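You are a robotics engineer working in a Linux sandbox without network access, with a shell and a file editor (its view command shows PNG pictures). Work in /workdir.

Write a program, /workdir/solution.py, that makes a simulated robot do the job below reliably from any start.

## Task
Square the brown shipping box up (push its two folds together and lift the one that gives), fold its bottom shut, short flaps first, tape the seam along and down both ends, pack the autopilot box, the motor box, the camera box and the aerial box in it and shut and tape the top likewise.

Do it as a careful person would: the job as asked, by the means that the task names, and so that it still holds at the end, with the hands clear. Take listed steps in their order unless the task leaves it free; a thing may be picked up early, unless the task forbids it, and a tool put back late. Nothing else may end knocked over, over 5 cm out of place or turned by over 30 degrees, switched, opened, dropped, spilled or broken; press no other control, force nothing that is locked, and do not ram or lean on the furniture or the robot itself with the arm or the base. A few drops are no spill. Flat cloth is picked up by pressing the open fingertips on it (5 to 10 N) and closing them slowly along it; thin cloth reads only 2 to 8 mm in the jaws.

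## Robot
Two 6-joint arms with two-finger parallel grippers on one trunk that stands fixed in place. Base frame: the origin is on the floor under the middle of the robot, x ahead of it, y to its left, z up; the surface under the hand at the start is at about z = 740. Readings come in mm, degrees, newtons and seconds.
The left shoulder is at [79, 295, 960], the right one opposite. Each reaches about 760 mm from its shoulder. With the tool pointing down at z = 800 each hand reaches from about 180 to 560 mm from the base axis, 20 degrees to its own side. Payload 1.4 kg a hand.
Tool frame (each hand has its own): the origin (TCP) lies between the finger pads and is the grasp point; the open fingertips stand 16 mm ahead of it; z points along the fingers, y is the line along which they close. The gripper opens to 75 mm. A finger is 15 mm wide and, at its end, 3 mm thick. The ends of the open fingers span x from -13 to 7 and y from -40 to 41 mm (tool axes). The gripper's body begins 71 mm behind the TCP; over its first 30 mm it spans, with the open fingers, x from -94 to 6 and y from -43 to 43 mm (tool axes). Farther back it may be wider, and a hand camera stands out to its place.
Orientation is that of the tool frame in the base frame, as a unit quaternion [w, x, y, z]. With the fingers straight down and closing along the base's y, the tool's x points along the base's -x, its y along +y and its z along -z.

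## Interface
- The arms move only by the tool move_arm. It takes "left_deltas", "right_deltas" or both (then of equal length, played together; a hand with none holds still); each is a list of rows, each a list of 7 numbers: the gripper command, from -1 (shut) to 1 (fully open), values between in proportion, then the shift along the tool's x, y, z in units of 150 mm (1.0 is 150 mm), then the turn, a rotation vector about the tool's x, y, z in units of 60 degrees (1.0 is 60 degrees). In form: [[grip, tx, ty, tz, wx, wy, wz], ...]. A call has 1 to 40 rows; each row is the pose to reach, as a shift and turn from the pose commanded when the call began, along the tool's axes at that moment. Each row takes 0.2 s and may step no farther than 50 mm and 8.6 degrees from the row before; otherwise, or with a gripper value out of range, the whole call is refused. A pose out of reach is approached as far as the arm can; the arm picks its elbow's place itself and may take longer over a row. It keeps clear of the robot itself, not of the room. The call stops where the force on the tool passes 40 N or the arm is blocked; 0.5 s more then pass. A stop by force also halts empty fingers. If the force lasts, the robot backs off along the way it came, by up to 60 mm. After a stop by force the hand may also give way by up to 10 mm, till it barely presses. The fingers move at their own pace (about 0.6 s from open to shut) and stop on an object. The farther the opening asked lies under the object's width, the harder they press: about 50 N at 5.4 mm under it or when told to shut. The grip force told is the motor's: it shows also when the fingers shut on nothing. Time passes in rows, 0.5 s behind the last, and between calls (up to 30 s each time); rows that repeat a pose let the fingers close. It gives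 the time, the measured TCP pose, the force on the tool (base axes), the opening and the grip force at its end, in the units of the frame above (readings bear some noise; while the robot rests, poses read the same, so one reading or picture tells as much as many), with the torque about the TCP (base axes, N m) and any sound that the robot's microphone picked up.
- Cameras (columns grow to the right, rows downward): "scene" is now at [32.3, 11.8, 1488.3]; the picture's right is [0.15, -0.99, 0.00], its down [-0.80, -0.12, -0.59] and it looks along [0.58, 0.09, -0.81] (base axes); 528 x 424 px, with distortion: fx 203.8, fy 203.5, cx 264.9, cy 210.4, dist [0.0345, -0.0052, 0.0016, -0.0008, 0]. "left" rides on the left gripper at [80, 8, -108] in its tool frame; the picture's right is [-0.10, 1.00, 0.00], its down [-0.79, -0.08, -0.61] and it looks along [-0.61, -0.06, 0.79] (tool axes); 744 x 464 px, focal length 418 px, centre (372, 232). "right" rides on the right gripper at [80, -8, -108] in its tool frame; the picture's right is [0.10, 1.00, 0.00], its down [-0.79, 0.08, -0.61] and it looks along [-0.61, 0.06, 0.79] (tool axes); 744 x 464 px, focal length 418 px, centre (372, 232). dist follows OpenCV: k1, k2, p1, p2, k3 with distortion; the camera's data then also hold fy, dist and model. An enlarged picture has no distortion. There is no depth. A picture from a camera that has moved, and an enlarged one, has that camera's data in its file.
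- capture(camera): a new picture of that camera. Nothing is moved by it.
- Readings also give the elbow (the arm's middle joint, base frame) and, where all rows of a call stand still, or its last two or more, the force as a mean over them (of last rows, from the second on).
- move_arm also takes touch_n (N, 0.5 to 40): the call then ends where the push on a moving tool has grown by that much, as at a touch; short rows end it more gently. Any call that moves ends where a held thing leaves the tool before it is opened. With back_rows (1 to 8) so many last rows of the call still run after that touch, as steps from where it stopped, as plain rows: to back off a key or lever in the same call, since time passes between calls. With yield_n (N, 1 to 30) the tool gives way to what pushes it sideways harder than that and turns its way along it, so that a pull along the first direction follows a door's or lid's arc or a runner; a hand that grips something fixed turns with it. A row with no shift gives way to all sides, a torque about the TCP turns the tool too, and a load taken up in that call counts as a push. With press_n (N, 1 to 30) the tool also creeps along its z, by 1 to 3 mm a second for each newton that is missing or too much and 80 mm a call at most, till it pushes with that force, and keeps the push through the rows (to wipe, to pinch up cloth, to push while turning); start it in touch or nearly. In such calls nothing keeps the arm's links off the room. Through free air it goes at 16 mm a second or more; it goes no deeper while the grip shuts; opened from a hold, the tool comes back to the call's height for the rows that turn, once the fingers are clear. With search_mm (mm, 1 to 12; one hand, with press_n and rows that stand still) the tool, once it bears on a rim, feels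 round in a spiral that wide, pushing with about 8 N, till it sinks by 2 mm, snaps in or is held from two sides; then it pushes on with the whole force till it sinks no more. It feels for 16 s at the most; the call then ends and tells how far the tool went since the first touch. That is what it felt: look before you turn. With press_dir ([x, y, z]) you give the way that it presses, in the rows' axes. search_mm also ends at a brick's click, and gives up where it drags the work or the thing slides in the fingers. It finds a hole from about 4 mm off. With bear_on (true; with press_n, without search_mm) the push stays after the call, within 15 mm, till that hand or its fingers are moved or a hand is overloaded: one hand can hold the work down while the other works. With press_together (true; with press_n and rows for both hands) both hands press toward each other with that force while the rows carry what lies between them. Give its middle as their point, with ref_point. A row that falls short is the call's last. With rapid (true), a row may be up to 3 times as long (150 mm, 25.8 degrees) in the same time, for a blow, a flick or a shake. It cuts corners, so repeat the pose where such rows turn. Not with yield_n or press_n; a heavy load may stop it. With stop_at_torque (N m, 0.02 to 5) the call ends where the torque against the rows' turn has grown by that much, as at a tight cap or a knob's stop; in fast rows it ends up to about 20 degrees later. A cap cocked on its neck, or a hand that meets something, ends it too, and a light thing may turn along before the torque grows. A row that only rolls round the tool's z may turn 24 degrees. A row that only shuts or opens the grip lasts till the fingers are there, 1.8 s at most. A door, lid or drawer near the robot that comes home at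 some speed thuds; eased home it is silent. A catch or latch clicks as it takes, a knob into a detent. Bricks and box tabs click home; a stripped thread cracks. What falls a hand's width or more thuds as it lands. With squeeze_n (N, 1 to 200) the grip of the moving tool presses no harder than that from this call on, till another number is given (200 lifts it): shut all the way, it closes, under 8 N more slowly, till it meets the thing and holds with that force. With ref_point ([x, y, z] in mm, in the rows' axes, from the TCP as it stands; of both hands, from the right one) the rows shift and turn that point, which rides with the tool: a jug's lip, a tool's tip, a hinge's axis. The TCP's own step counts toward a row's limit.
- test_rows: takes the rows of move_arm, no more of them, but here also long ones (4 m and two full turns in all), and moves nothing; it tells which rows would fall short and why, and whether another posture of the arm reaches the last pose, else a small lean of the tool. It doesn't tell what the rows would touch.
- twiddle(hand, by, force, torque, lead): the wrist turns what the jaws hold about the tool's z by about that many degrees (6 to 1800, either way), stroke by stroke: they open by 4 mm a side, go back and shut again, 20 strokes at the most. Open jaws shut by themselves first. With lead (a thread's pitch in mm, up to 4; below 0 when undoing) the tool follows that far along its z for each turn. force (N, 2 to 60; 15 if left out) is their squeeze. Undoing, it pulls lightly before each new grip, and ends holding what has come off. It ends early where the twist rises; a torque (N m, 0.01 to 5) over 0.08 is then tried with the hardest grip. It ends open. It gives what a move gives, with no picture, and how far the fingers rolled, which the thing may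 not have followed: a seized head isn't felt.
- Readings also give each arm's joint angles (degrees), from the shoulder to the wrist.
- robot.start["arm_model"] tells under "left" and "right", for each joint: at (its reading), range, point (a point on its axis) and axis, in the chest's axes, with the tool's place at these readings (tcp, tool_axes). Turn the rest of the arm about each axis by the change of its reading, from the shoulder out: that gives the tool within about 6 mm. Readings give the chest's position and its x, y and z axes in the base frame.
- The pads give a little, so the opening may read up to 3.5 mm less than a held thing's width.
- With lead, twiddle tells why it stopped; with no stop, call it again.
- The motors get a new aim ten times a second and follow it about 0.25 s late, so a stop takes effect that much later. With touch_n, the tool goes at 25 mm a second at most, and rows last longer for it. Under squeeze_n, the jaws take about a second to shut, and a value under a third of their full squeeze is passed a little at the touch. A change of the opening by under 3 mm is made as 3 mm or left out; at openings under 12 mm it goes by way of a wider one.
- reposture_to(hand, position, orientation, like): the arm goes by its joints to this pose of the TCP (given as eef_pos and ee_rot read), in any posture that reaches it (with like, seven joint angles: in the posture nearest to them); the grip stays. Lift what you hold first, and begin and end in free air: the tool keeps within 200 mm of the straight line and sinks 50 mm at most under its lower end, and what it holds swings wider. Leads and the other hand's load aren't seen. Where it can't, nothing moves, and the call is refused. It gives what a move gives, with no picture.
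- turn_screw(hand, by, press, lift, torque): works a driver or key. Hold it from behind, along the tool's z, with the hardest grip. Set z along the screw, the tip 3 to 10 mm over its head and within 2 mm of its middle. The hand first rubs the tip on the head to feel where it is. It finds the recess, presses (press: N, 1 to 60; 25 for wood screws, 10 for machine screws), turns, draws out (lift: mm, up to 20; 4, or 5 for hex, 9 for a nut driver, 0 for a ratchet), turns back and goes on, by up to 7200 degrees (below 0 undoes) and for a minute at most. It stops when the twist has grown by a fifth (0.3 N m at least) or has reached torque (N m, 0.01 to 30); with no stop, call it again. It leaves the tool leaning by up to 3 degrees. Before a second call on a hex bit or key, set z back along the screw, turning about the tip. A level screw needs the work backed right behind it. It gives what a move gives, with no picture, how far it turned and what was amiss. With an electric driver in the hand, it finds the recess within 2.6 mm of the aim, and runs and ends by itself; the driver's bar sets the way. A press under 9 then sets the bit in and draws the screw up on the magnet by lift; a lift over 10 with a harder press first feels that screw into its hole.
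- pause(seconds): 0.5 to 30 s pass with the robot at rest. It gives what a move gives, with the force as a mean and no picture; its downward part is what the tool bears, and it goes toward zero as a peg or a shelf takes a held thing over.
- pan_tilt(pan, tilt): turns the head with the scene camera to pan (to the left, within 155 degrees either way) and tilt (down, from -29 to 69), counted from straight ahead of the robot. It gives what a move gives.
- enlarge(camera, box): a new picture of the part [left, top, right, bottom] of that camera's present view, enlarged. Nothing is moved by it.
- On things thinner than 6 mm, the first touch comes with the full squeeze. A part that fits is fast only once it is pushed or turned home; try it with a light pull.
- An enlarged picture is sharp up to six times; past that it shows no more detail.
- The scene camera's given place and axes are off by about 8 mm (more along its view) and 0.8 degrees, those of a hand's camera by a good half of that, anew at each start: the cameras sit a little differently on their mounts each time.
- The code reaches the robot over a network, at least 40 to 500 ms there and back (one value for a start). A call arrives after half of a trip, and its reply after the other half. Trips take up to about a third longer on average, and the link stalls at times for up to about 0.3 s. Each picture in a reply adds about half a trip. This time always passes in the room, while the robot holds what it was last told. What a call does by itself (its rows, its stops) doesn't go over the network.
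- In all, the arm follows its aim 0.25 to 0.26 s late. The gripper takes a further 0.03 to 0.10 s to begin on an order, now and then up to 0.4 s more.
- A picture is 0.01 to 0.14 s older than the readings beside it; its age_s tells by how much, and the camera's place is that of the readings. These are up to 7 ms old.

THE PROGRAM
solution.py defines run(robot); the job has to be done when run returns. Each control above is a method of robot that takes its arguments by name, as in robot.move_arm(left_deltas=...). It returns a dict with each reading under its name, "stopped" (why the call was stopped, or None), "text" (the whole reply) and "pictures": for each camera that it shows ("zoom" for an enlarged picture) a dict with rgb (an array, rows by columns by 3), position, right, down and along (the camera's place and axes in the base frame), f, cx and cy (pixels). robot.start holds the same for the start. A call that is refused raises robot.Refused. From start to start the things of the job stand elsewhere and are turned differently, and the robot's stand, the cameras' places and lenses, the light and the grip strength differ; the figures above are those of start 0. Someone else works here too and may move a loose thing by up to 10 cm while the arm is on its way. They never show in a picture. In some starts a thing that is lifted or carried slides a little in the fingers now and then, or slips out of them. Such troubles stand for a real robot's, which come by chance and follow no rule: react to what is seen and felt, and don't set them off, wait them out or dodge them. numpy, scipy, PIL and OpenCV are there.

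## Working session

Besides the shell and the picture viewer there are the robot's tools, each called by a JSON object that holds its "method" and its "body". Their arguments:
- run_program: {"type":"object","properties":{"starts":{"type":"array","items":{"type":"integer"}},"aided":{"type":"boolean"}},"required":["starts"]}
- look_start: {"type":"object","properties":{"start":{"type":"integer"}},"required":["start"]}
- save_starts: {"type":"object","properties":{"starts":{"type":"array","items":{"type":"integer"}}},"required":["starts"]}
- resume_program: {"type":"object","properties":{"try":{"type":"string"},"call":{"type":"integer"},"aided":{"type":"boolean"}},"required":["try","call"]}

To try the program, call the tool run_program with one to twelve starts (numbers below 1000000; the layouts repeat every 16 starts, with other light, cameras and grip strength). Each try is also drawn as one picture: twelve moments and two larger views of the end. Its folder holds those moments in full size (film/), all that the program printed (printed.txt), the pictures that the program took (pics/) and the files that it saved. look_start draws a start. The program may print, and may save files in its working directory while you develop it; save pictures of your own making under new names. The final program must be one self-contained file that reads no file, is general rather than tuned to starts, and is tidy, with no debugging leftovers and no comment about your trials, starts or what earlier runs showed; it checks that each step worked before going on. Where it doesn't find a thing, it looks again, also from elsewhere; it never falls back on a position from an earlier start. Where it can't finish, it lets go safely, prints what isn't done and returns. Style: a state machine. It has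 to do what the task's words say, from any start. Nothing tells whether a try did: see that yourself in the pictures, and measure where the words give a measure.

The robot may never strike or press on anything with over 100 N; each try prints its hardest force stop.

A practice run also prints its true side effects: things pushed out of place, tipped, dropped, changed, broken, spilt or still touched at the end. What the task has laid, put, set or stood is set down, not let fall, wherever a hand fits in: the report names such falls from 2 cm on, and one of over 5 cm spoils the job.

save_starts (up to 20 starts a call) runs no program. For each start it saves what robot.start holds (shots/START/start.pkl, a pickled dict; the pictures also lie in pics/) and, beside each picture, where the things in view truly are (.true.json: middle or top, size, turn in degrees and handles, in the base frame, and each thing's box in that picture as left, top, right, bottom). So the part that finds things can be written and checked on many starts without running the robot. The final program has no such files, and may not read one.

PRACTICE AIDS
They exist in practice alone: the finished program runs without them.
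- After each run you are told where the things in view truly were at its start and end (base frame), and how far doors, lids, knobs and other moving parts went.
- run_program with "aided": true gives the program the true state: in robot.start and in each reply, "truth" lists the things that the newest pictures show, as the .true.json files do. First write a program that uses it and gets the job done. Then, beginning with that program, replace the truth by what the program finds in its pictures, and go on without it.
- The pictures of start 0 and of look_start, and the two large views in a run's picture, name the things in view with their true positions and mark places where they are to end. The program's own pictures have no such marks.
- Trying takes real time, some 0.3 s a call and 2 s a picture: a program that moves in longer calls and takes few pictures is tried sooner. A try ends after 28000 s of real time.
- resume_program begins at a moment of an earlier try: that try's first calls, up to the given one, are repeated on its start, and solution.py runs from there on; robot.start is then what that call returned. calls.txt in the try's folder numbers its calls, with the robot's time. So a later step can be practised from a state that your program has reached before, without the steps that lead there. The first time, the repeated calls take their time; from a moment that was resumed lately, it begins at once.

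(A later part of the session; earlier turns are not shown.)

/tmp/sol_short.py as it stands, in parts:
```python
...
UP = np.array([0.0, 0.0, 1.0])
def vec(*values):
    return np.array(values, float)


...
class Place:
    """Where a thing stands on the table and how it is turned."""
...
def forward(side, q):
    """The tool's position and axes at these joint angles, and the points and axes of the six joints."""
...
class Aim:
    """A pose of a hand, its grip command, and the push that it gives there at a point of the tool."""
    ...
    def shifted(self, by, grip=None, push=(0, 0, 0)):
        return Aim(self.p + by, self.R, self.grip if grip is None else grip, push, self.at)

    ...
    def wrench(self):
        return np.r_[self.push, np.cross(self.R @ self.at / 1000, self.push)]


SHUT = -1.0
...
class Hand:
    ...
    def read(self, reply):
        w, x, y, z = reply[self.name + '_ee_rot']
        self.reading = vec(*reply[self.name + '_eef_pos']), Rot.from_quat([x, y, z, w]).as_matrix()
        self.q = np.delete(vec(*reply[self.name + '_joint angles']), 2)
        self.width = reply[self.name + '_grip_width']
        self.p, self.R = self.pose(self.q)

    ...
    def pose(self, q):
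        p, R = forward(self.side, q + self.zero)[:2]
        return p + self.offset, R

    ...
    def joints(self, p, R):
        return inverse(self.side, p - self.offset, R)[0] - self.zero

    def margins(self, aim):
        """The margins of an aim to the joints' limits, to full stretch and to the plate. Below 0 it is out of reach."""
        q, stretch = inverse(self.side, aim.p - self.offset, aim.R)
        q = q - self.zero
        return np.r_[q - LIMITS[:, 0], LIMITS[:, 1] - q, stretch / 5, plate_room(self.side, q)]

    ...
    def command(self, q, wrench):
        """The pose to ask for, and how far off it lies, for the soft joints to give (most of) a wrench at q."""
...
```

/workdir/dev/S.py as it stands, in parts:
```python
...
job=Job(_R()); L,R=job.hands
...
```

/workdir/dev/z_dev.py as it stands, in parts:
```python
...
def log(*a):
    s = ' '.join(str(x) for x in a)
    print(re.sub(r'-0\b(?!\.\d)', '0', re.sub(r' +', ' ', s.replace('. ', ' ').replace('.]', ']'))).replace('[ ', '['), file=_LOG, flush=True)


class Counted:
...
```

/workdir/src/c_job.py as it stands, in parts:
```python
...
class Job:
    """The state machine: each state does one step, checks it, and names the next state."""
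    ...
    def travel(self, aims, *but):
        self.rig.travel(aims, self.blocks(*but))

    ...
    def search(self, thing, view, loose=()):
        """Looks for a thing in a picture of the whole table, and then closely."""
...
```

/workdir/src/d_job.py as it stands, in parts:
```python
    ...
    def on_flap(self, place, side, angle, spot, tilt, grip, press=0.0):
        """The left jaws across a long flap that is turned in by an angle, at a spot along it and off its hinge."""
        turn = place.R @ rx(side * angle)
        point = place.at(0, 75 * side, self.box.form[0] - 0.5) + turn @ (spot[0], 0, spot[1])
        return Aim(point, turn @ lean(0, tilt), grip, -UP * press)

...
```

```bash
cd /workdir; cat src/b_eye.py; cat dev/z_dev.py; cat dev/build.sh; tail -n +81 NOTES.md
```

```text
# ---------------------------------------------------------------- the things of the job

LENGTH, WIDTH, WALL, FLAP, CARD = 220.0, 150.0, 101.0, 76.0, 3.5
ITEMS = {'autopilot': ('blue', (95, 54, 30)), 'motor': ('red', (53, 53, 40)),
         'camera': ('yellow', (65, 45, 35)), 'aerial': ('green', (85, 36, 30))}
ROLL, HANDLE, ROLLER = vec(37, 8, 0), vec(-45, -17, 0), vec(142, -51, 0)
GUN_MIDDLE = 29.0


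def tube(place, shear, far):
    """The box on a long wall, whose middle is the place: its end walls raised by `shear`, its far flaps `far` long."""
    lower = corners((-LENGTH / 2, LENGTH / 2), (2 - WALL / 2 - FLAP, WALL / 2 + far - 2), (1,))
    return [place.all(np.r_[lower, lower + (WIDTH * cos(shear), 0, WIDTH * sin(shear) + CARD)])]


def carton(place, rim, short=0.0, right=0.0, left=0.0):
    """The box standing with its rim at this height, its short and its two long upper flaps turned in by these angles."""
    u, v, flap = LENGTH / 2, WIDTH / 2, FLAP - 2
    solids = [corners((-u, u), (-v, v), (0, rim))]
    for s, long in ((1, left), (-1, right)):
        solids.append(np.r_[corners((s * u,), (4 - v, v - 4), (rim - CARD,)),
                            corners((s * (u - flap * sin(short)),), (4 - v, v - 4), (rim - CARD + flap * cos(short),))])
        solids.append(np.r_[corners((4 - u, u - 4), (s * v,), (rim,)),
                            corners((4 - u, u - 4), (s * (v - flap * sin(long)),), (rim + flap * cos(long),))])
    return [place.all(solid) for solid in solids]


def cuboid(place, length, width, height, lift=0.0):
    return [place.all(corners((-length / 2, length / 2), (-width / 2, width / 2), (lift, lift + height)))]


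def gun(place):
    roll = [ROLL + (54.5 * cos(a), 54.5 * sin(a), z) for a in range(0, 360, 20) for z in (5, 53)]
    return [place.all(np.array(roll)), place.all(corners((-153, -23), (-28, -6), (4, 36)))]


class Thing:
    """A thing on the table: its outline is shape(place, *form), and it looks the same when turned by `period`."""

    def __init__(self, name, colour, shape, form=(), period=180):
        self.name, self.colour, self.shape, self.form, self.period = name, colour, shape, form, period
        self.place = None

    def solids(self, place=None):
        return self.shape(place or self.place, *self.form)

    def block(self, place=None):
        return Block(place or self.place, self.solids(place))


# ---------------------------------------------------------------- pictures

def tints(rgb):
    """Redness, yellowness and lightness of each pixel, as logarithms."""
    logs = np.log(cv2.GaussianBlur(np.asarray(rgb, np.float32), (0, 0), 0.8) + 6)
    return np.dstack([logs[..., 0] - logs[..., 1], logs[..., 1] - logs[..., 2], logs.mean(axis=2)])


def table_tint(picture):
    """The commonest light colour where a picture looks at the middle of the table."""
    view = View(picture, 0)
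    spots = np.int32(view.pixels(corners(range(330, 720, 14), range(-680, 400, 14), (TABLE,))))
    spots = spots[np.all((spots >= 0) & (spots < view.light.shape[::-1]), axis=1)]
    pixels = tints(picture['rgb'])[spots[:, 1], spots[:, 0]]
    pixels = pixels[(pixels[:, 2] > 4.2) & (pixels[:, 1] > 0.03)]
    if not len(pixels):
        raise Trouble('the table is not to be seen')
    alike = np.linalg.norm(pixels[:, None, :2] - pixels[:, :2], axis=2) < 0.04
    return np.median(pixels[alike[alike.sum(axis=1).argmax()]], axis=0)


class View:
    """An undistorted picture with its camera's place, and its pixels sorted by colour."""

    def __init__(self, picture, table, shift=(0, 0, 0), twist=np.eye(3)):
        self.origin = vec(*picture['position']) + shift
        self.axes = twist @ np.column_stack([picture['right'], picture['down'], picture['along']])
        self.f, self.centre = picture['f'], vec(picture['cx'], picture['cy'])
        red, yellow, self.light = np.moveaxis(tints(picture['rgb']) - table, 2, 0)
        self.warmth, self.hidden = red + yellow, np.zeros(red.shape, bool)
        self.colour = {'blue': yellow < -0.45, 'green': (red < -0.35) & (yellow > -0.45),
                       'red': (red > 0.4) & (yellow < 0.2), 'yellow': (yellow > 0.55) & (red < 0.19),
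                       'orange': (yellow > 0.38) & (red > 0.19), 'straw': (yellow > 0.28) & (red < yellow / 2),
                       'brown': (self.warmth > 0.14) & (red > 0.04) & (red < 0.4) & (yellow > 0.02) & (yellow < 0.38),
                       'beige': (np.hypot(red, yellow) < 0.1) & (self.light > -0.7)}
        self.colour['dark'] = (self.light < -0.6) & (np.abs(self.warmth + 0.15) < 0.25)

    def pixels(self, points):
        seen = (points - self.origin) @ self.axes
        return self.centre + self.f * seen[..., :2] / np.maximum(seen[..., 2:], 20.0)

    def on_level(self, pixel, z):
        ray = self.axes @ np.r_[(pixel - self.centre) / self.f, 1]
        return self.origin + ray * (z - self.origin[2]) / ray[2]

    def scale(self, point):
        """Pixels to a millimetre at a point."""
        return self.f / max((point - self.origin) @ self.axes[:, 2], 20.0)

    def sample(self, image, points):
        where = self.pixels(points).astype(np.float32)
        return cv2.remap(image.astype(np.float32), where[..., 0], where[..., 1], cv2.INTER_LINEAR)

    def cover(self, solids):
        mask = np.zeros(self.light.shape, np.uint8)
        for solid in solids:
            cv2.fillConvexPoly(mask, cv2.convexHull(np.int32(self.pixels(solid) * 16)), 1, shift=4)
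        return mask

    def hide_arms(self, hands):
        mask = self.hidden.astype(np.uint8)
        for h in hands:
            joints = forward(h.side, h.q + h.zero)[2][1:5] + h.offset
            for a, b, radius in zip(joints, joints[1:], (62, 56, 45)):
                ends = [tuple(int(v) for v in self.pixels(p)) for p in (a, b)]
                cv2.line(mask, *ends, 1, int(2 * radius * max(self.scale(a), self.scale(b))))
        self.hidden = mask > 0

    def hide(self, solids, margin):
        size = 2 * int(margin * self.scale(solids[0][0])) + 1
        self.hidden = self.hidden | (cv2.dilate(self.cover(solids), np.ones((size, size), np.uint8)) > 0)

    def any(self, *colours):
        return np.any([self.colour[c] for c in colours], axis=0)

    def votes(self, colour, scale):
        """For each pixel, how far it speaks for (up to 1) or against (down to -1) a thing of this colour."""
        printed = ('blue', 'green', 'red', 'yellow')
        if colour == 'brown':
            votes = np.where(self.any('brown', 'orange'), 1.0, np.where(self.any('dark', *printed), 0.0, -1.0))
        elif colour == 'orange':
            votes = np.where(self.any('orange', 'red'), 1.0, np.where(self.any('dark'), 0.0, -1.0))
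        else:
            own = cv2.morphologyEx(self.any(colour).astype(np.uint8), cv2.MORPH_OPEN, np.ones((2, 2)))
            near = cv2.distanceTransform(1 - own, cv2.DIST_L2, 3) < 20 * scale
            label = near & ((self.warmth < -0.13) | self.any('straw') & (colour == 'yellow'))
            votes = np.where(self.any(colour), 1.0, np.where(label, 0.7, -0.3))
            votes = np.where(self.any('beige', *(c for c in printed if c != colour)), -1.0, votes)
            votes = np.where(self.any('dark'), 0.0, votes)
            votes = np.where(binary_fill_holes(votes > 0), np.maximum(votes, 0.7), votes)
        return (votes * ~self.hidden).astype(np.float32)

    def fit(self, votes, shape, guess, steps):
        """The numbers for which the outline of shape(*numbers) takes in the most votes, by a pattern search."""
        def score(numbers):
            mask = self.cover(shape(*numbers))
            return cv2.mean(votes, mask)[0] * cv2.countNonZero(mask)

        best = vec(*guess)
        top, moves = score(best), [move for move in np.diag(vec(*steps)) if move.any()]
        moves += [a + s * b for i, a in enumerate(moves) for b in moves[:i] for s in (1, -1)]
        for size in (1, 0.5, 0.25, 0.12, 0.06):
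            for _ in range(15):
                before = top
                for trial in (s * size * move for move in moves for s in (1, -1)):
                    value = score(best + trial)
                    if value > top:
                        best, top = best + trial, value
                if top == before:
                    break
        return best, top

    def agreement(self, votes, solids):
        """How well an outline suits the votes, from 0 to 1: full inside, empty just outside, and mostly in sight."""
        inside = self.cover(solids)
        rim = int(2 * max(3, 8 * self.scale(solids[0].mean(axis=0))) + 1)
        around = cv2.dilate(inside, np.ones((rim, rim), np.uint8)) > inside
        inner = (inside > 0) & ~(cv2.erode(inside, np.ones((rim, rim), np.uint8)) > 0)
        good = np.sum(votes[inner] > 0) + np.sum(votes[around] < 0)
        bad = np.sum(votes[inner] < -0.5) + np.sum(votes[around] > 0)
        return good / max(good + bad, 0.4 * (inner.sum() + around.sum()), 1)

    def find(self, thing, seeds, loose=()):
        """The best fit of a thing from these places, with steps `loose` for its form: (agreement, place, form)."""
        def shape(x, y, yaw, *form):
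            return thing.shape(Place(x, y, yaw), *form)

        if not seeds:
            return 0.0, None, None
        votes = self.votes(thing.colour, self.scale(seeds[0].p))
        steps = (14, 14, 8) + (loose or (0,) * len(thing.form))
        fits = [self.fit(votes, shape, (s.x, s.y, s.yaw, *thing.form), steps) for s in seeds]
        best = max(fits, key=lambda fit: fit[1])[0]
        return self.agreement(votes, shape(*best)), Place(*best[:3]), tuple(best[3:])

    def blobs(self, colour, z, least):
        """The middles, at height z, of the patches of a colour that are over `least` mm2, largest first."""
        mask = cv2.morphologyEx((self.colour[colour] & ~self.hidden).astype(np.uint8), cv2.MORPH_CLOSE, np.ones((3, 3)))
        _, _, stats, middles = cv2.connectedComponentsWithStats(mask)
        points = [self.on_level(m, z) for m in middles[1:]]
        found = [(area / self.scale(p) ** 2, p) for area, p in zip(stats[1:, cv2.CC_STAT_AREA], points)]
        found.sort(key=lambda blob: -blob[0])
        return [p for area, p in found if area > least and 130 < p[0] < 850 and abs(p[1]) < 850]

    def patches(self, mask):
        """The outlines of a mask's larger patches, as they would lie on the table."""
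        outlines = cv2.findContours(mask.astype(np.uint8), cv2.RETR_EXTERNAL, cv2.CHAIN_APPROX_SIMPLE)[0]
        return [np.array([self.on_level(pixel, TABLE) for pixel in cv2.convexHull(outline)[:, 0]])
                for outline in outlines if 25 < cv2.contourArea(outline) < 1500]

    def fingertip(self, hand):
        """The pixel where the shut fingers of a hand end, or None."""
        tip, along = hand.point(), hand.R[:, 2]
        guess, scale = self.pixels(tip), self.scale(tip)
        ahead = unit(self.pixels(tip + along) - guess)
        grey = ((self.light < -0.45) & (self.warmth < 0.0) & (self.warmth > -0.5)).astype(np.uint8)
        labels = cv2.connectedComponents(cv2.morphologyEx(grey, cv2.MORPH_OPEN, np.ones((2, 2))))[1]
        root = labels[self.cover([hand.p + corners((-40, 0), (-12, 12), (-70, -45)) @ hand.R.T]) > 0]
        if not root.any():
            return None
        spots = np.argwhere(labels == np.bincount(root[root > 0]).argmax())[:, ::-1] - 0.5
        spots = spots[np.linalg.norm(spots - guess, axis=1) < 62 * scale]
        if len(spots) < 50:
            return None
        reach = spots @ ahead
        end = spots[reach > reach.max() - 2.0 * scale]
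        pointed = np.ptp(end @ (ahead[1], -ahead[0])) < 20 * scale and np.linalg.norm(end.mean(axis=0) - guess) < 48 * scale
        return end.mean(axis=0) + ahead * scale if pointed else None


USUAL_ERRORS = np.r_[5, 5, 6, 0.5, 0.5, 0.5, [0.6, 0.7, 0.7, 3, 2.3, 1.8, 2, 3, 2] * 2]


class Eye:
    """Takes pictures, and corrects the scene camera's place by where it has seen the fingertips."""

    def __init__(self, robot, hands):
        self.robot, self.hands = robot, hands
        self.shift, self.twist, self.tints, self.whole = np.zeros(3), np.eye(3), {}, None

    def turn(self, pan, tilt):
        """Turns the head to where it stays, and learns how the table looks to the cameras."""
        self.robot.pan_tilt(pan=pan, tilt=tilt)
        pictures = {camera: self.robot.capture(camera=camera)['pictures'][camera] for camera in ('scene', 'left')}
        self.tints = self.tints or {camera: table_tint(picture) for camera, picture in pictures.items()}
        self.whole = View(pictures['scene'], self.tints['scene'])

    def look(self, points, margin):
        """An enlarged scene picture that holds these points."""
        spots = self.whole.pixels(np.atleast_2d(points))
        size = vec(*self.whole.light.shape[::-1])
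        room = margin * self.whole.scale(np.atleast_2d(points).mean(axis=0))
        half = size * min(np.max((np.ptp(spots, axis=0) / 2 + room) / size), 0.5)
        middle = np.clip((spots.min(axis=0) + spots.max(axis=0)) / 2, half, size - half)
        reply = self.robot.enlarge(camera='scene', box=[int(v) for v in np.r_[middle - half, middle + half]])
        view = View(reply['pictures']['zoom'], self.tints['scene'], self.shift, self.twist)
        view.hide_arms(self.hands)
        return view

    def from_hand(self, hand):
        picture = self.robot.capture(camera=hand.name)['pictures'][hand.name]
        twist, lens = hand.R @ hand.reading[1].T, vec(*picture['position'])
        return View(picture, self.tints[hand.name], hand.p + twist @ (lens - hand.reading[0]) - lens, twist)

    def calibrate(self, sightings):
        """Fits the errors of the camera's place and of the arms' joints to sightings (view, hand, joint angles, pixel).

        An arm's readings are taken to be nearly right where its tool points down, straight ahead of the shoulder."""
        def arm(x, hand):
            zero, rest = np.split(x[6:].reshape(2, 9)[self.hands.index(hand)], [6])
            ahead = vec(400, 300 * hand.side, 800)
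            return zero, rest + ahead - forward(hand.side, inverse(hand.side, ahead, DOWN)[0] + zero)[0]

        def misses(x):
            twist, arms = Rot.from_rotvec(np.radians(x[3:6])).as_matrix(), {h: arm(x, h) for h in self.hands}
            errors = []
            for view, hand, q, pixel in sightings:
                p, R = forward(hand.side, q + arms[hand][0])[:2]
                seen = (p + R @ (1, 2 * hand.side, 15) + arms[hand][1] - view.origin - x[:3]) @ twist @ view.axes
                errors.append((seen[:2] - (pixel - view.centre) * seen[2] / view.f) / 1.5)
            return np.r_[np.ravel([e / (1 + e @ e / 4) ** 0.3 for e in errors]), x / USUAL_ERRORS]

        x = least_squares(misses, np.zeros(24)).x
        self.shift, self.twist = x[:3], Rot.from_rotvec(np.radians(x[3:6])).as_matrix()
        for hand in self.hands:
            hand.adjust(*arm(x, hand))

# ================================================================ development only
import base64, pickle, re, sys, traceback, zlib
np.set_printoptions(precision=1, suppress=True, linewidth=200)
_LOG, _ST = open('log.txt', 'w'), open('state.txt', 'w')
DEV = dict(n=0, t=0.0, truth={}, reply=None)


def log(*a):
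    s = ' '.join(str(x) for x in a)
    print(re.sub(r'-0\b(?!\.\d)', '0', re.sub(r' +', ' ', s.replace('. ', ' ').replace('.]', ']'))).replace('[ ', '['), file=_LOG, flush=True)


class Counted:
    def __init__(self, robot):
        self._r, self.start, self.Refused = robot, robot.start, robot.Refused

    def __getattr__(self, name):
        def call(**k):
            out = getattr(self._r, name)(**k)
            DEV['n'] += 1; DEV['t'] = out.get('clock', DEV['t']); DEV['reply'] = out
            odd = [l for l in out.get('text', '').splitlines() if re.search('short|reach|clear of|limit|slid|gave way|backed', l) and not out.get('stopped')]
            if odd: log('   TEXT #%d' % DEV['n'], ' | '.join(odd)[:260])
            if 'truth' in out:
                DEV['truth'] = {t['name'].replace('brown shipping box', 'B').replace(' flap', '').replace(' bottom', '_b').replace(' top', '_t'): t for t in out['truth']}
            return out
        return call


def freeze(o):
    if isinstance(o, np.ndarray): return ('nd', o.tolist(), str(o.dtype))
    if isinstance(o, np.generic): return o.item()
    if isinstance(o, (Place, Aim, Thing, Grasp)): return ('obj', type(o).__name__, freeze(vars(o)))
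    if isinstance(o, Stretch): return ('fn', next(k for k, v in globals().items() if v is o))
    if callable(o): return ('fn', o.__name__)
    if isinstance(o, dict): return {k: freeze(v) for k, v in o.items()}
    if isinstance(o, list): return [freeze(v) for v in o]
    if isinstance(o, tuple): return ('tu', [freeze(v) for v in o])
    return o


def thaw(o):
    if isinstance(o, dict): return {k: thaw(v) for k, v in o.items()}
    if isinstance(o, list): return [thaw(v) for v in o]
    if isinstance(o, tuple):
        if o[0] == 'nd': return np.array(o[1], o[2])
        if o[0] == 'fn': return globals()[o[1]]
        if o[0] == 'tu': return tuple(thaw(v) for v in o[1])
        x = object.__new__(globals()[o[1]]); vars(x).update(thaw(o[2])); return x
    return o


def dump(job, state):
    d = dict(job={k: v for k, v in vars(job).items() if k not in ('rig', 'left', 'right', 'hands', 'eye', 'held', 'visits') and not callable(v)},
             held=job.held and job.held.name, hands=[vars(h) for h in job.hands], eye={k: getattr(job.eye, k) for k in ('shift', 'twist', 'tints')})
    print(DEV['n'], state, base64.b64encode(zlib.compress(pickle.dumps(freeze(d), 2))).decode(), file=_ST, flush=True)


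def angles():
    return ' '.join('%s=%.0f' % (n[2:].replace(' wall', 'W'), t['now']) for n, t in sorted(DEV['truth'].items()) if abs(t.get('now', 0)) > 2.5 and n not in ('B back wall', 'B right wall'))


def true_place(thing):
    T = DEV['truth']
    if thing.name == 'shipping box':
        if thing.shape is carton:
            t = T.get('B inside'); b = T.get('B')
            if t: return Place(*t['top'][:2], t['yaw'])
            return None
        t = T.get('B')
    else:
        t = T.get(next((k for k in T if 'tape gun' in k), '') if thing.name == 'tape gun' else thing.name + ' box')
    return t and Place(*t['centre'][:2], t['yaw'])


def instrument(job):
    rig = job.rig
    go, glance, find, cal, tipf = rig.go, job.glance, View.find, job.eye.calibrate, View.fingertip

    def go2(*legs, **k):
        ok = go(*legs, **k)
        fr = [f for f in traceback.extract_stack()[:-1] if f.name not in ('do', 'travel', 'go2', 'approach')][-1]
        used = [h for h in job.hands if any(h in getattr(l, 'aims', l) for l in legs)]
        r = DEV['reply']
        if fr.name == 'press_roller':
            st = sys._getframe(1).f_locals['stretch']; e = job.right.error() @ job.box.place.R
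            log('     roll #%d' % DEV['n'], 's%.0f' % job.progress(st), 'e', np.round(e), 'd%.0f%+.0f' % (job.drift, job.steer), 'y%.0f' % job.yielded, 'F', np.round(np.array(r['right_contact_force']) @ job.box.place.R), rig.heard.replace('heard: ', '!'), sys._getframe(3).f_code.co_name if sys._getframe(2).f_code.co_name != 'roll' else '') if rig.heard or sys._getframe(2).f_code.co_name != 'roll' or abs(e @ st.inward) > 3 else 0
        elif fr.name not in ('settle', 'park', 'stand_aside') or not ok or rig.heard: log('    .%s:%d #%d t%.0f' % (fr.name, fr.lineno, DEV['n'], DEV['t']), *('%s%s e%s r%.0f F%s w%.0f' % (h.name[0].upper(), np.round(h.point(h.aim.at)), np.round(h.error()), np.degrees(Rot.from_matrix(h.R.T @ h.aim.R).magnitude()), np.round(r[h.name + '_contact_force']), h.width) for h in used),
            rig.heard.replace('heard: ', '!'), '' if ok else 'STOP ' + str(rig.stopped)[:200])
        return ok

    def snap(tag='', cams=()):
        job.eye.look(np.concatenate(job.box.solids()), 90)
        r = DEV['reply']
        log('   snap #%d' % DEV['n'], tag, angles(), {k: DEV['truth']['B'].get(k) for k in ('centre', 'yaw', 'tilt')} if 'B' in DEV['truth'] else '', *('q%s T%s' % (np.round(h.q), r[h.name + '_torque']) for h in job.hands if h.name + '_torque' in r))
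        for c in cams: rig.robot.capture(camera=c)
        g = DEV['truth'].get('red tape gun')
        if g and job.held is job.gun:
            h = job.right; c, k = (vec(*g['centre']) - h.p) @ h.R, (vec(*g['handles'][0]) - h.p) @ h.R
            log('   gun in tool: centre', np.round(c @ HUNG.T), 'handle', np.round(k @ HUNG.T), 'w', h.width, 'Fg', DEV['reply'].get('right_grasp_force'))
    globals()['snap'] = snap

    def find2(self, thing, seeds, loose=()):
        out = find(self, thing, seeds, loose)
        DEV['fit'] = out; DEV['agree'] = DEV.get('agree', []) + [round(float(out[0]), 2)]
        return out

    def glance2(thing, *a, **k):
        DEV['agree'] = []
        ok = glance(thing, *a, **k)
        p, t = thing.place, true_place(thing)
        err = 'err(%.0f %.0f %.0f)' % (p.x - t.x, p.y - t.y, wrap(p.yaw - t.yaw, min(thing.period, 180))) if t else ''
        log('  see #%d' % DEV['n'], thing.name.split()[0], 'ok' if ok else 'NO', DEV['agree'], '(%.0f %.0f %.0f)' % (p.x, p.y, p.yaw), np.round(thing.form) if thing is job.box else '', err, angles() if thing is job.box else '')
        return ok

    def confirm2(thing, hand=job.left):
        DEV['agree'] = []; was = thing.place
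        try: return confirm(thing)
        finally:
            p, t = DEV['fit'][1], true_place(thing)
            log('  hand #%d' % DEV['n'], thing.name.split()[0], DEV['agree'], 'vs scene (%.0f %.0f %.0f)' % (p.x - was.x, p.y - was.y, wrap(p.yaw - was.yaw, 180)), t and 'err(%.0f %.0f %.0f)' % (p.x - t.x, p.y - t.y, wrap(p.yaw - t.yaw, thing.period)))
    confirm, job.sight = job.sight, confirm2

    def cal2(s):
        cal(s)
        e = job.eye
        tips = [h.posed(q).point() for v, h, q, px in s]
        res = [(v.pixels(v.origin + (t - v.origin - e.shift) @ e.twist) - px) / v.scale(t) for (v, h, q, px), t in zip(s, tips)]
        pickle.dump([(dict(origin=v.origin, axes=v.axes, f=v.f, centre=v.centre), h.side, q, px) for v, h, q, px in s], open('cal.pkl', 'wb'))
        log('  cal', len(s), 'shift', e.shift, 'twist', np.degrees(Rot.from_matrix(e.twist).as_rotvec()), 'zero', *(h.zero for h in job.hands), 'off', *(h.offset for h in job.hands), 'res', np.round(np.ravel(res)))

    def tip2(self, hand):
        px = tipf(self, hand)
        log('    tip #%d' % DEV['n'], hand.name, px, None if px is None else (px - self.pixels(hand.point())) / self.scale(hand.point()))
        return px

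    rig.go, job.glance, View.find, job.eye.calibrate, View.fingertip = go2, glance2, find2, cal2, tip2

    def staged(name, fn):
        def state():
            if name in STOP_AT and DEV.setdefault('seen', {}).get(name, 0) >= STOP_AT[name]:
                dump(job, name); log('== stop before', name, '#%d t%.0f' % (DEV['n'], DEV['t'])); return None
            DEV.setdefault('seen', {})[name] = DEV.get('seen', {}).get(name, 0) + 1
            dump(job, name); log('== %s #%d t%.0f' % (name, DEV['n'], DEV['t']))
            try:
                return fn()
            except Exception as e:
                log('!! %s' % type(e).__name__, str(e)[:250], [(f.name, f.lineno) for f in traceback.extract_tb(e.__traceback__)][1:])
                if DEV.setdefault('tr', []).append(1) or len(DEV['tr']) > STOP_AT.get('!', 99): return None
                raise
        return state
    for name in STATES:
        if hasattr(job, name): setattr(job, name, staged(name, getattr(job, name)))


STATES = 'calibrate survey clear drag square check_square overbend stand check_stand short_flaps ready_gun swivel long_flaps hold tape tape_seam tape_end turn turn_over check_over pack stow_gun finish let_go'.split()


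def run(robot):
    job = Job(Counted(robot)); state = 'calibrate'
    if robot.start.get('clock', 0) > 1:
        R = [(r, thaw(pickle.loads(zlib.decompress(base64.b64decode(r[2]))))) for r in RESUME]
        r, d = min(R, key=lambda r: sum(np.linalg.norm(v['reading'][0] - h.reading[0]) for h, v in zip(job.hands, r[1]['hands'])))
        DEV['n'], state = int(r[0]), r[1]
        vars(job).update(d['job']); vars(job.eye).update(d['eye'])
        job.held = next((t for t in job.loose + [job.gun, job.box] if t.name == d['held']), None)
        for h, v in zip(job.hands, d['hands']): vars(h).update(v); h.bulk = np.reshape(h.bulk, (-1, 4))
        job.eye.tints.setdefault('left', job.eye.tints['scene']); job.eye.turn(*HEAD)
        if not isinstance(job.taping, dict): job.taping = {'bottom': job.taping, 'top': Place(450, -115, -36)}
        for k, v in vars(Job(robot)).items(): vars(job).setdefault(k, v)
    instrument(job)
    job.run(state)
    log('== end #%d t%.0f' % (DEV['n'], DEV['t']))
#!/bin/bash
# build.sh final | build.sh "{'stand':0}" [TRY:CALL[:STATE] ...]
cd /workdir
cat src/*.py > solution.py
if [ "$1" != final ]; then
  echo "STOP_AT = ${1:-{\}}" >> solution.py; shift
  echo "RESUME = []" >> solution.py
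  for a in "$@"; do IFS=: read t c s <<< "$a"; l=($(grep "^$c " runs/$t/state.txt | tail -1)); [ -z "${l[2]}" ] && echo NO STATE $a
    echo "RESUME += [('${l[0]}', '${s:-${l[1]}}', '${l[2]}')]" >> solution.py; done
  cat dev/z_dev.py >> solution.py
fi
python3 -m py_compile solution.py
```

```bash
cd /workdir; cat dev/S.py; cat dev/dry.py; cat dev/dryall.sh; cat dev/x.sh; cat dev/G.py
```

```text
import glob,pickle,json
exec(''.join(open(f).read() for f in sorted(glob.glob('/workdir/src/*.py'))))
np.set_printoptions(precision=0,suppress=True,linewidth=200)
class _R:
    start=pickle.load(open('/workdir/shots/3/start.pkl','rb'))
job=Job(_R()); L,R=job.hands
def lw(h,a): return '%s%s%.0f'%(h.name[0],h.joints(a.p,a.R),h.leeway(a))
"""dry run of solution.py (dev build) with stub perception: dry.py LAYOUT [STATE]"""
import sys, pickle, os, json, glob, time, numpy as np
sys.path.insert(0,'/workdir'); n=int(sys.argv[1]); os.makedirs(f'/tmp/dry{n}',exist_ok=True); os.chdir(f'/tmp/dry{n}')
import solution as S
from scipy.spatial.transform import Rotation as Rot
EDGE=[(315,525),(215,325),(185,340),(250,485),(235,485),(220,490),(175,350),(325,490),(265,525),(265,325),(225,485),(250,390),(175,525),(310,485),(280,380),(300,485)][n]
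T={}
for f in glob.glob(f'/workdir/shots/{n}/pics/*.true.json'): T.update({t['name']:t for t in json.load(open(f))['things']})
if os.path.exists('/workdir/dev/extra.json'): X=json.load(open('/workdir/dev/extra.json')).get(str(n),{})
else: X={}
class Fake:
    class Refused(Exception): pass
    def __init__(s):
        s.start=pickle.load(open(f'/workdir/shots/{n}/start.pkl','rb')); s.r=dict(s.start); s.r.update(stopped=None,text='',clock=0); s.r.pop('truth',0); s.cmd={h:(np.array(s.r[h+'_eef_pos']),Rot.from_quat(np.roll(s.r[h+'_ee_rot'],-1)).as_matrix()) for h in ('left','right')}
    def move_arm(s,**k):
        for h in job.hands:
            if h.name+'_deltas' in k:
                rows=k[h.name+'_deltas']; assert len(rows)<=40
                q=h.joints(h.aim.p,h.aim.R); p,R=S.forward(h.side,q)[:2]
                s.r[h.name+'_eef_pos']=list(p); s.r[h.name+'_ee_rot']=list(np.roll(Rot.from_matrix(R).as_quat(),1)); s.r[h.name+'_joint angles']=list(np.insert(q,2,0))
                s.r[h.name+'_grip_width']=max(37.5*(1+rows[-1][0]),s.thick())
        s.r['clock']+=.2*len(rows)+.7; s.r['text']='heard: rip' if HEAR[0] else ''
        return dict(s.r)
    def thick(s):
        f=sys._getframe()
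        while f:
            if f.f_code.co_name in ('pick',) : return f.f_locals['grasp'].width
            if f.f_code.co_name in ('take_gun',) : return 22
            if f.f_code.co_name in ('stand','slide','long_flaps') : return 2.5
            f=f.f_back
        return job.held.form[1] if job.held and job.held.form else 22 if job.held else 0
    def pause(s,seconds): s.r['clock']+=seconds; return dict(s.r)
    def __getattr__(s,n): return lambda **k: dict(s.r)
HEAR=[True]
job=S.Job(S.Counted(Fake()))
def true(th):
    k={'shipping box':'brown shipping box','tape gun':'red tape gun'}.get(th.name,th.name+' box')
    if k in X: return S.Place(*X[k])
    if k in T: return S.Place(*T[k]['centre'][:2],T[k]['yaw'])
    return S.Place(*{'brown shipping box':(420,-313 if n==1 else -130,0),'red tape gun':(500,-600 if n in (2,11,14) else -470,0)}[k])
class V:
    light=np.zeros((5,5))
    def sample(s,im,grid): return (grid[...,0]>EDGE[0])&(grid[...,1]<EDGE[1])&(grid[...,1]>EDGE[1]-1200)&~((grid[...,0]>(565 if n==6 else 700))&(grid[...,1]<-20))
    def any(s,*a): return np.zeros((5,5),bool)
    def hide(s,*a): pass
    def patches(s,*a): return []
    hidden=np.zeros((5,5),bool)
    def blobs(s,*a): return []
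    def find(s,th,*a):
        if th.shape is S.carton: th.place=S.Place(455,-25,-90)
        return (th.shape is S.carton,)
    def cover(s,*a): return np.zeros((5,5),np.uint8)
    def fingertip(s,h): return np.zeros(2)
def glance(th,loose=(),lead=0):
    th.place=th.place or true(th)
    return True
job.sight=lambda th: (S.DEV.update(fit=(1,th.place,(0,0,0,0))), th.place)[1]; job.sight_held=lambda *a: np.zeros(3)
def recognise(*o):
    job.stand_aside(); st=sys._getframe(1).f_code.co_name
    if st=='check_square': return
    pl=job.box.place; job.box=S.Thing('shipping box','brown',*o[0]); job.box.place=S.Place(455,-25,-90) if st=='check_stand' else pl
job.recognise=recognise
job.glance=glance; job.search=lambda th,*a: glance(th); job.tell_ends=lambda: None
job.eye.look=lambda *a: V(); job.eye.turn=lambda *a: None
S.instrument(job); S.snap=lambda *a: None
rng=np.random.default_rng(int(os.environ.get('SEED',0))*100+n)
def cal(s):
    for h in job.hands:
        z=rng.normal(size=6)*(.6,.6,.6,3,2.3,1.8)*float(os.environ.get('Z',0)); a=S.vec(400,300*h.side,800)
        h.adjust(z,a-S.forward(h.side,S.inverse(h.side,a,S.DOWN)[0]+z)[0])
job.eye.calibrate=cal
job.tape_seen=lambda: 0. if sys._getframe(1).f_code.co_name=='check_over' else 1.
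DEF={}
_cmd=S.Hand.command
NM=['J%d-'%i for i in range(1,7)]+['J%d+'%i for i in range(1,7)]+['stretch','plate']
def cmd2(h,q,w):
    out=_cmd(h,q,w); f=sys._getframe(); names=[]
    while f.f_code.co_name not in S.STATES+['give_up']: names.append(f.f_code.co_name); f=f.f_back
    m=[*q-S.LIMITS[:,0],*S.LIMITS[:,1]-q,S.inverse(h.side,*S.forward(h.side,q)[:2])[1]/5,S.plate_room(h.side,q)]
    if 'withdraw' not in names and 'pick' not in names and 'put' not in names:
        k=(f.f_code.co_name,job.end[0],h.name[0],NM[int(np.argmin(m))]); DEF[k]=min(DEF.get(k,(99,)),(round(min(m)),f.f_lineno))
    return out
S.Hand.command=cmd2
import io,contextlib
t=time.time()
with contextlib.redirect_stdout(io.StringIO()): job.run()
if len(sys.argv)>2: print(*[' '.join(k)+' %d:%d'%v for k,v in DEF.items() if v[0]<9],sep='\n')
L=open('log.txt').read().splitlines()
st=[l.split()[1] for l in L if l.startswith('==')]; tr=[l for l in L if l.startswith('!!')]
print(n,'cpu%.0f t%.0f'%(time.time()-t,S.DEV['t']),'c%d d%d p%d'%tuple(st.count(k) for k in ('clear','drag','pack')),st[-1],len(tr) or '',*[l[11:150] for l in tr[:1]])
#!/bin/bash
cd /workdir; (for n in 0 1 2 3 4 5 6 7; do python3 dev/dry.py $n 2>&1 | tail -1; done > /tmp/a.txt &  for n in 8 9 10 11 12 13 14 15; do python3 dev/dry.py $n 2>&1 | tail -1; done > /tmp/b.txt; wait); cat /tmp/a.txt /tmp/b.txt | cut -c1-200
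#!/bin/bash
cd /workdir; dev/build.sh "{}"; cat $1 >> solution.py; python3 -m py_compile solution.py
exec(open('/workdir/dev/S.py').read())
def _box(x,y,z,n=7): return corners(np.linspace(*x,n),np.linspace(*y,n),np.linspace(*z,3))
def hand_pts(a,h):
    w=18.75*(1+a.grip)
    fing=np.concatenate([_box((-10-70*s**1.2,5),(-(w+3+22*s),w+3+22*s),(16-87*s,16-87*s),3) for s in np.linspace(.25,1,6)])
    cyl=np.array([(-44+36*cos(t),36*sin(t),z) for t in range(0,360,30) for z in (-105,-135,-170)])
    cam=np.r_[LENS+(0,8*h.side,0)+_box((-20,20),(-20,20),(-20,20),3),np.linspace((-10,0,-150),LENS,5)]
    return a.p+np.r_[_box((-94,6),(-50,50),(-101,-71)),fing,cyl,cam]@a.R.T
def clear(a,h,place,solids): 
    P=hand_pts(a,h); return min(Block(place,[s]).distance(P).min() for s in solids)
```

```bash
cd /workdir; cat > /tmp/t1.py <<'E'
exec(open('/workdir/dev/S.py').read())
def wr(h,q):
    p,R_,j,_=forward(h.side,q); return j[3], min(np.hypot(max(c[0]-165,0),max(c[2]-835,0))-42 for c in (j[3],j[4]))
for pl,rim in ((Place(454,-108,-36),104.5),(Place(460,-115,-36),104.5),(Place(470,-100,-34),104.5),(Place(460,-50,-34),104.5),(Place(460,-50,-34),177)):
  job.box.form=(rim,90,0,0); print(pl.x,pl.y,pl.yaw,rim)
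  for side,tilts in ((-1,(72,64,56)),(1,(80,72,64,56,48))):
    for tilt in tilts:
      s=''
      for ang,back,press in ((0,46,0),(42,46,0),(74,0,0),(74,0,8)):
        a=job.on_flap(pl,side,ang,(-104,51),tilt,SHUT,press); a=a.back(back) if back else a
        q=L.joints(a.p,a.R)
        if press:
            L.lead=L.bias=np.zeros(6)
            p,R_,b=L.command(q,a.wrench()); q=L.joints(p,R_)
        m=L.margins(Aim(*L.pose(q)))
        s+=' | j%.0f(%d) pl%.0f W%s'%(m[:13].min(),m[:13].argmin(),m[13],wr(L,q)[0])
      print('  ',side,tilt,s)
E
python3 /tmp/t1.py
```

```text
454 -108 -36 104.5
   -1 72  | j36(8) pl7 W[ 149.   68. 1029.] | j21(3) pl8 W[190. 144. 979.] | j-5(3) pl31 W[236. 139. 890.] | j4(3) pl16 W[230. 145. 882.]
   -1 64  | j44(8) pl27 W[ 162.   53. 1064.] | j27(8) pl26 W[ 211.  143. 1005.] | j2(3) pl39 W[256. 142. 899.] | j12(3) pl19 W[248. 148. 887.]
   -1 56  | j42(12) pl51 W[ 179.   35. 1096.] | j34(8) pl47 W[ 235.  138. 1029.] | j10(3) pl49 W[277. 142. 907.] | j19(3) pl29 W[270. 148. 895.]
   1 80  | j18(8) pl83 W[196. 180. 988.] | j8(3) pl70 W[162. 124. 953.] | j-4(3) pl8 W[183.  75. 882.] | j0(3) pl3 W[181.  79. 877.]
   1 72  | j24(8) pl83 W[ 209.  171. 1025.] | j28(3) pl73 W[166. 101. 983.] | j5(3) pl18 W[183.  52. 893.] | j9(3) pl12 W[181.  56. 887.]
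   1 64  | j32(8) pl90 W[ 225.  158. 1060.] | j36(8) pl68 W[ 173.   75. 1013.] | j16(3) pl30 W[186.  29. 904.] | j21(3) pl17 W[183.  34. 894.]
   1 56  | j41(8) pl103 W[ 245.  143. 1092.] | j42(10) pl70 W[ 184.   44. 1042.] | j26(10) pl39 W[192.   4. 918.] | j29(10) pl19 W[189.  11. 903.]
   1 48  | j43(12) pl121 W[ 268.  125. 1119.] | j39(12) pl78 W[ 200.   11. 1067.] | j19(10) pl47 W[202. -24. 935.] | j24(10) pl27 W[199. -18. 918.]
460 -115 -36 104.5
   -1 72  | j38(8) pl10 W[ 154.   60. 1029.] | j22(3) pl13 W[196. 137. 979.] | j-3(3) pl37 W[242. 133. 890.] | j8(3) pl18 W[234. 140. 879.]
   -1 64  | j46(8) pl30 W[ 168.   45. 1064.] | j30(8) pl31 W[ 217.  136. 1005.] | j4(3) pl45 W[262. 135. 899.] | j14(3) pl25 W[254. 142. 887.]
   -1 56  | j41(12) pl52 W[ 185.   28. 1095.] | j36(8) pl51 W[ 241.  131. 1029.] | j12(3) pl54 W[284. 136. 907.] | j21(3) pl35 W[276. 141. 894.]
   1 80  | j19(3) pl89 W[202. 174. 988.] | j9(3) pl72 W[168. 117. 953.] | j-2(3) pl11 W[188.  67. 882.] | j2(3) pl5 W[186.  71. 877.]
   1 72  | j26(8) pl89 W[ 215.  164. 1025.] | j29(3) pl79 W[172.  94. 983.] | j7(3) pl20 W[188.  45. 893.] | j10(3) pl14 W[187.  49. 887.]
   1 64  | j34(8) pl95 W[ 231.  151. 1060.] | j38(8) pl74 W[ 179.   67. 1013.] | j18(3) pl32 W[191.  22. 904.] | j24(3) pl17 W[188.  29. 890.]
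   1 56  | j43(8) pl108 W[ 251.  136. 1092.] | j42(10) pl75 W[ 190.   37. 1041.] | j27(10) pl43 W[197.  -3. 917.] | j29(10) pl23 W[194.   4. 902.]
   1 48  | j42(12) pl126 W[ 274.  118. 1119.] | j37(12) pl82 W[ 205.    5. 1067.] | j20(10) pl51 W[207. -31. 934.] | j24(10) pl32 W[205. -25. 917.]
470 -100 -34 104.5
   -1 72  | j38(8) pl15 W[ 159.   65. 1029.] | j21(3) pl18 W[198. 143. 979.] | j-4(3) pl44 W[244. 140. 890.] | j7(3) pl25 W[236. 147. 879.]
   -1 64  | j45(8) pl33 W[ 173.   50. 1064.] | j29(8) pl35 W[ 219.  143. 1005.] | j3(3) pl51 W[264. 144. 899.] | j13(3) pl31 W[256. 150. 887.]
   -1 56  | j41(12) pl55 W[ 191.   33. 1096.] | j35(8) pl54 W[ 243.  139. 1029.] | j11(3) pl60 W[285. 145. 907.] | j20(3) pl41 W[277. 150. 894.]
   1 80  | j19(3) pl92 W[203. 180. 988.] | j9(3) pl73 W[171. 122. 953.] | j-3(3) pl13 W[193.  73. 882.] | j1(3) pl7 W[191.  77. 877.]
   1 72  | j25(8) pl91 W[ 216.  171. 1025.] | j29(3) pl81 W[175.  99. 983.] | j6(3) pl22 W[194.  51. 893.] | j10(3) pl16 W[192.  55. 887.]
   1 64  | j33(8) pl97 W[ 232.  158. 1060.] | j38(8) pl77 W[ 183.   73. 1013.] | j17(3) pl34 W[197.  28. 904.] | j24(3) pl20 W[194.  35. 890.]
   1 56  | j43(8) pl110 W[ 253.  144. 1092.] | j42(10) pl78 W[ 195.   43. 1042.] | j26(10) pl49 W[204.   3. 918.] | j29(10) pl30 W[201.   9. 902.]
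   1 48  | j42(12) pl128 W[ 276.  126. 1119.] | j38(12) pl85 W[ 212.   10. 1067.] | j19(10) pl58 W[215. -25. 935.] | j24(10) pl40 W[213. -19. 918.]
460 -50 -34 104.5
   -1 72  | j26(8) pl8 W[ 147.  114. 1029.] | j14(8) pl10 W[182. 188. 979.] | j-12(3) pl35 W[229. 184. 890.] | j0(3) pl16 W[223. 188. 885.]
   -1 64  | j34(8) pl28 W[ 161.  100. 1064.] | j19(8) pl28 W[ 204.  187. 1005.] | j-4(3) pl41 W[249. 187. 899.] | j6(3) pl23 W[242. 191. 891.]
   -1 56  | j43(8) pl51 W[ 178.   82. 1095.] | j26(8) pl48 W[ 229.  183. 1030.] | j5(3) pl51 W[271. 187. 908.] | j14(3) pl32 W[264. 191. 899.]
   1 80  | j11(8) pl82 W[187. 221. 988.] | j1(3) pl70 W[156. 169. 952.] | j-13(3) pl7 W[179. 121. 882.] | j0(3) pl1 W[176. 126. 877.]
   1 72  | j17(8) pl81 W[ 200.  213. 1025.] | j18(8) pl72 W[161. 147. 982.] | j-4(3) pl17 W[181.  99. 892.] | j1(3) pl12 W[178. 103. 887.]
   1 64  | j25(8) pl88 W[ 217.  202. 1060.] | j26(8) pl68 W[ 170.  122. 1012.] | j8(3) pl29 W[185.  76. 903.] | j14(3) pl17 W[181.  83. 894.]
   1 56  | j35(8) pl102 W[ 238.  188. 1092.] | j35(8) pl70 W[ 182.   93. 1040.] | j21(3) pl42 W[192.  52. 916.] | j27(3) pl24 W[189.  58. 905.]
   1 48  | j45(8) pl120 W[ 263.  172. 1119.] | j41(10) pl78 W[ 199.   61. 1065.] | j21(10) pl50 W[203.  26. 933.] | j25(10) pl33 W[200.  31. 920.]
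460 -50 -34 177
   -1 72  | j35(8) pl75 W[ 147.  114. 1101.] | j20(8) pl72 W[ 182.  188. 1051.] | j8(3) pl74 W[229. 184. 963.] | j19(3) pl36 W[223. 188. 953.]
   -1 64  | j44(8) pl98 W[ 161.  100. 1136.] | j27(8) pl91 W[ 204.  187. 1078.] | j15(3) pl82 W[249. 187. 972.] | j25(3) pl49 W[243. 190. 961.]
   -1 56  | j41(12) pl122 W[ 178.   82. 1167.] | j35(8) pl111 W[ 229.  183. 1103.] | j23(3) pl91 W[271. 187. 981.] | j30(8) pl64 W[265. 190. 969.]
   1 80  | j18(8) pl107 W[ 187.  221. 1061.] | j16(8) pl108 W[ 156.  169. 1025.] | j5(3) pl78 W[179. 121. 955.] | j14(3) pl60 W[175. 127. 945.]
   1 72  | j27(8) pl119 W[ 200.  213. 1098.] | j24(8) pl108 W[ 161.  147. 1055.] | j14(3) pl89 W[181.  99. 965.] | j22(3) pl65 W[177. 105. 954.]
   1 64  | j36(8) pl135 W[ 217.  202. 1133.] | j33(8) pl115 W[ 170.  122. 1084.] | j24(3) pl96 W[185.  76. 976.] | j31(3) pl71 W[182.  81. 964.]
   1 56  | j47(8) pl155 W[ 238.  188. 1164.] | j44(8) pl125 W[ 182.   93. 1112.] | j28(10) pl102 W[192.  52. 989.] | j31(10) pl78 W[190.  56. 975.]
   1 48  | j39(12) pl176 W[ 263.  172. 1192.] | j40(12) pl138 W[ 199.   61. 1138.] | j21(10) pl109 W[ 203.   26. 1005.] | j25(10) pl87 W[201.  29. 990.]
```

```bash
cd /workdir; ls dev/x*.py; cat > dev/x9.py <<'E'

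def run(robot):
    job = Job(Counted(robot)); L = job.left; job.box.form = (104.5, 90, 0, 0)
    globals()['snap'] = lambda *a: None
    pl = Place(460, -115, -36)
    for tilt, ang in ((64, 74), (76, 74), (64, 50)):
        a = job.on_flap(pl, 1, ang, (-104, 51), tilt, SHUT)
        W = forward(1, L.joints(a.p, a.R))[2][3]
        job.rig.travel({L: a.shifted(UP * 110)}, [])
        p0, R0 = L.sent
        for x in (130, 150, 170, 185, 200, 215):
            zs = np.arange(990, 830, -4.0)
            rows = [np.r_[-1, R0.T @ (a.p + vec(x - W[0], 0, z - W[2]) - p0) / 150, np.degrees(Rot.from_matrix(R0.T @ a.R).as_rotvec()) / 60].tolist() for z in zs]
            t = robot.test_rows(left_deltas=rows)['text']
            m = re.search(r'[Rr]ows? (\d+)', t)
            k = int(m.group(1)) - 1 if m else 39
            q = L.joints(a.p + vec(x - W[0], 0, zs[k] - W[2]), a.R); j = forward(1, q)[2]
            log(tilt, ang, x, 'W', np.round(j[3]), 'S', np.round(j[4]), 'q', np.round(q), t.replace('\n', ' ')[:150])
E
dev/x.sh dev/x9.py
```

```text
dev/x1.py
dev/x2.py
```

{"method": "run_program", "body": {"starts": [19]}}

```text
start 19: the program crashed; ended at 0 s after 0 calls; force stops 0; side effects: none; picture: runs/079_start19/film.png
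truly, at the start (base frame, mm): brown shipping box middle [433.0, -65.0, 742.0], turned -90.0 degrees; autopilot box middle [334.0, 151.0, 755.0], turned 113.0 degrees; brown shipping box inside top [389.0, -65.0, 818.0], turned -90.0 degrees; motor box middle [576.0, 229.0, 760.0], turned 79.0 degrees; camera box middle [478.0, 144.0, 757.0], turned 5.0 degrees; aerial box middle [615.0, 132.0, 755.0], turned -86.0 degrees; brown shipping box left bottom flap middle [348.0, -29.0, 748.0], turned to 0.0 degrees (shut 90.0, open 0.0); brown shipping box front bottom flap middle [344.0, -65.0, 742.0], turned to 0.0 degrees (shut 90.0, open 0.0); brown shipping box left wall middle [433.0, -29.0, 748.0], turned to 2.0 degrees (shut 90.0, open 0.0); brown shipping box back bottom flap middle [344.0, -215.0, 751.0], turned to 0.0 degrees (shut 90.0, open 0.0); brown shipping box left top flap middle [518.0, -29.0, 748.0], turned to 0.0 degrees (shut 90.0, open 0.0); brown shipping box back wall middle [433.0, -214.0, 751.0], turned to 178.0 degrees (shut 90.0, open 0.0); brown shipping box front top flap middle [522.0, -65.0, 742.0], turned to 0.0 degrees (shut 90.0, open 0.0); brown shipping box back top flap middle [522.0, -214.0, 751.0], turned to 0.0 degrees (shut 90.0, open 0.0)
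truly, at the end (base frame, mm): brown shipping box middle [433.0, -65.0, 742.0], turned -90.0 degrees; autopilot box middle [334.0, 151.0, 755.0], turned 113.0 degrees; brown shipping box inside top [389.0, -65.0, 818.0], turned -90.0 degrees; motor box middle [576.0, 229.0, 760.0], turned 79.0 degrees; camera box middle [478.0, 144.0, 757.0], turned 5.0 degrees; aerial box middle [615.0, 132.0, 755.0], turned -86.0 degrees; brown shipping box left bottom flap middle [348.0, -29.0, 748.0], turned to 0.0 degrees (shut 90.0, open 0.0); brown shipping box front bottom flap middle [344.0, -65.0, 742.0], turned to 0.0 degrees (shut 90.0, open 0.0); brown shipping box left wall middle [433.0, -29.0, 748.0], turned to 2.0 degrees (shut 90.0, open 0.0); brown shipping box back bottom flap middle [344.0, -215.0, 751.0], turned to 0.0 degrees (shut 90.0, open 0.0); brown shipping box left top flap middle [518.0, -29.0, 748.0], turned to 0.0 degrees (shut 90.0, open 0.0); brown shipping box back wall middle [433.0, -214.0, 751.0], turned to 178.0 degrees (shut 90.0, open 0.0); brown shipping box front top flap middle [522.0, -65.0, 742.0], turned to 0.0 degrees (shut 90.0, open 0.0); brown shipping box back top flap middle [522.0, -214.0, 751.0], turned to 0.0 degrees (shut 90.0, open 0.0)
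truly, parts that move: brown shipping box left bottom flap turns from 90 (shut) to 0 (open) degrees: 0 at the start, 0 to 0 on the way, 0 at the end; brown shipping box front bottom flap turns from 90 (shut) to 0 (open) degrees: 0 at the start, 0 to 0 on the way, 0 at the end; brown shipping box left wall turns from 90 (shut) to 0 (open) degrees: 2 at the start, 2 to 2 on the way, 2 at the end; brown shipping box back bottom flap turns from 90 (shut) to 0 (open) degrees: 0 at the start, 0 to 0 on the way, 0 at the end; brown shipping box left top flap turns from 90 (shut) to 0 (open) degrees: 0 at the start, 0 to 0 on the way, 0 at the end; brown shipping box back wall turns from 90 (shut) to 0 (open) degrees: 178 at the start, 178 to 178 on the way, 178 at the end; brown shipping box front top flap turns from 90 (shut) to 0 (open) degrees: 0 at the start, 0 to 0 on the way, 0 at the end; brown shipping box back top flap turns from 90 (shut) to 0 (open) degrees: 0 at the start, 0 to 0 on the way, 0 at the end
Traceback (most recent call last):
  File "solution.py", line 2065, in run
    job.rig.travel({L: a.shifted(UP * 110)}, [])
    ~~~~~~~~~~~~~~^^^^^^^^^^^^^^^^^^^^^^^^^^^^^^
  File "solution.py", line 405, in travel
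    routes[h] = [h.aim] + h.route(h.reachable(aim), blocks, others)
                          ~~~~~~~^^^^^^^^^^^^^^^^^^^^^^^^^^^^^^^^^^
  File "solution.py", line 306, in route
    raise Trouble('the %s hand finds no way to %s' % (self.name, np.round(aim.p)))
<run_path>.Trouble: the left hand finds no way to [391. -33. 968.]
```

```bash
cd /workdir; sed -i 's/    pl = Place(460, -115, -36)/    pl = Place(460, -115, -36); job.park()/' dev/x9.py; dev/x.sh dev/x9.py
```

```text
(no output)
```

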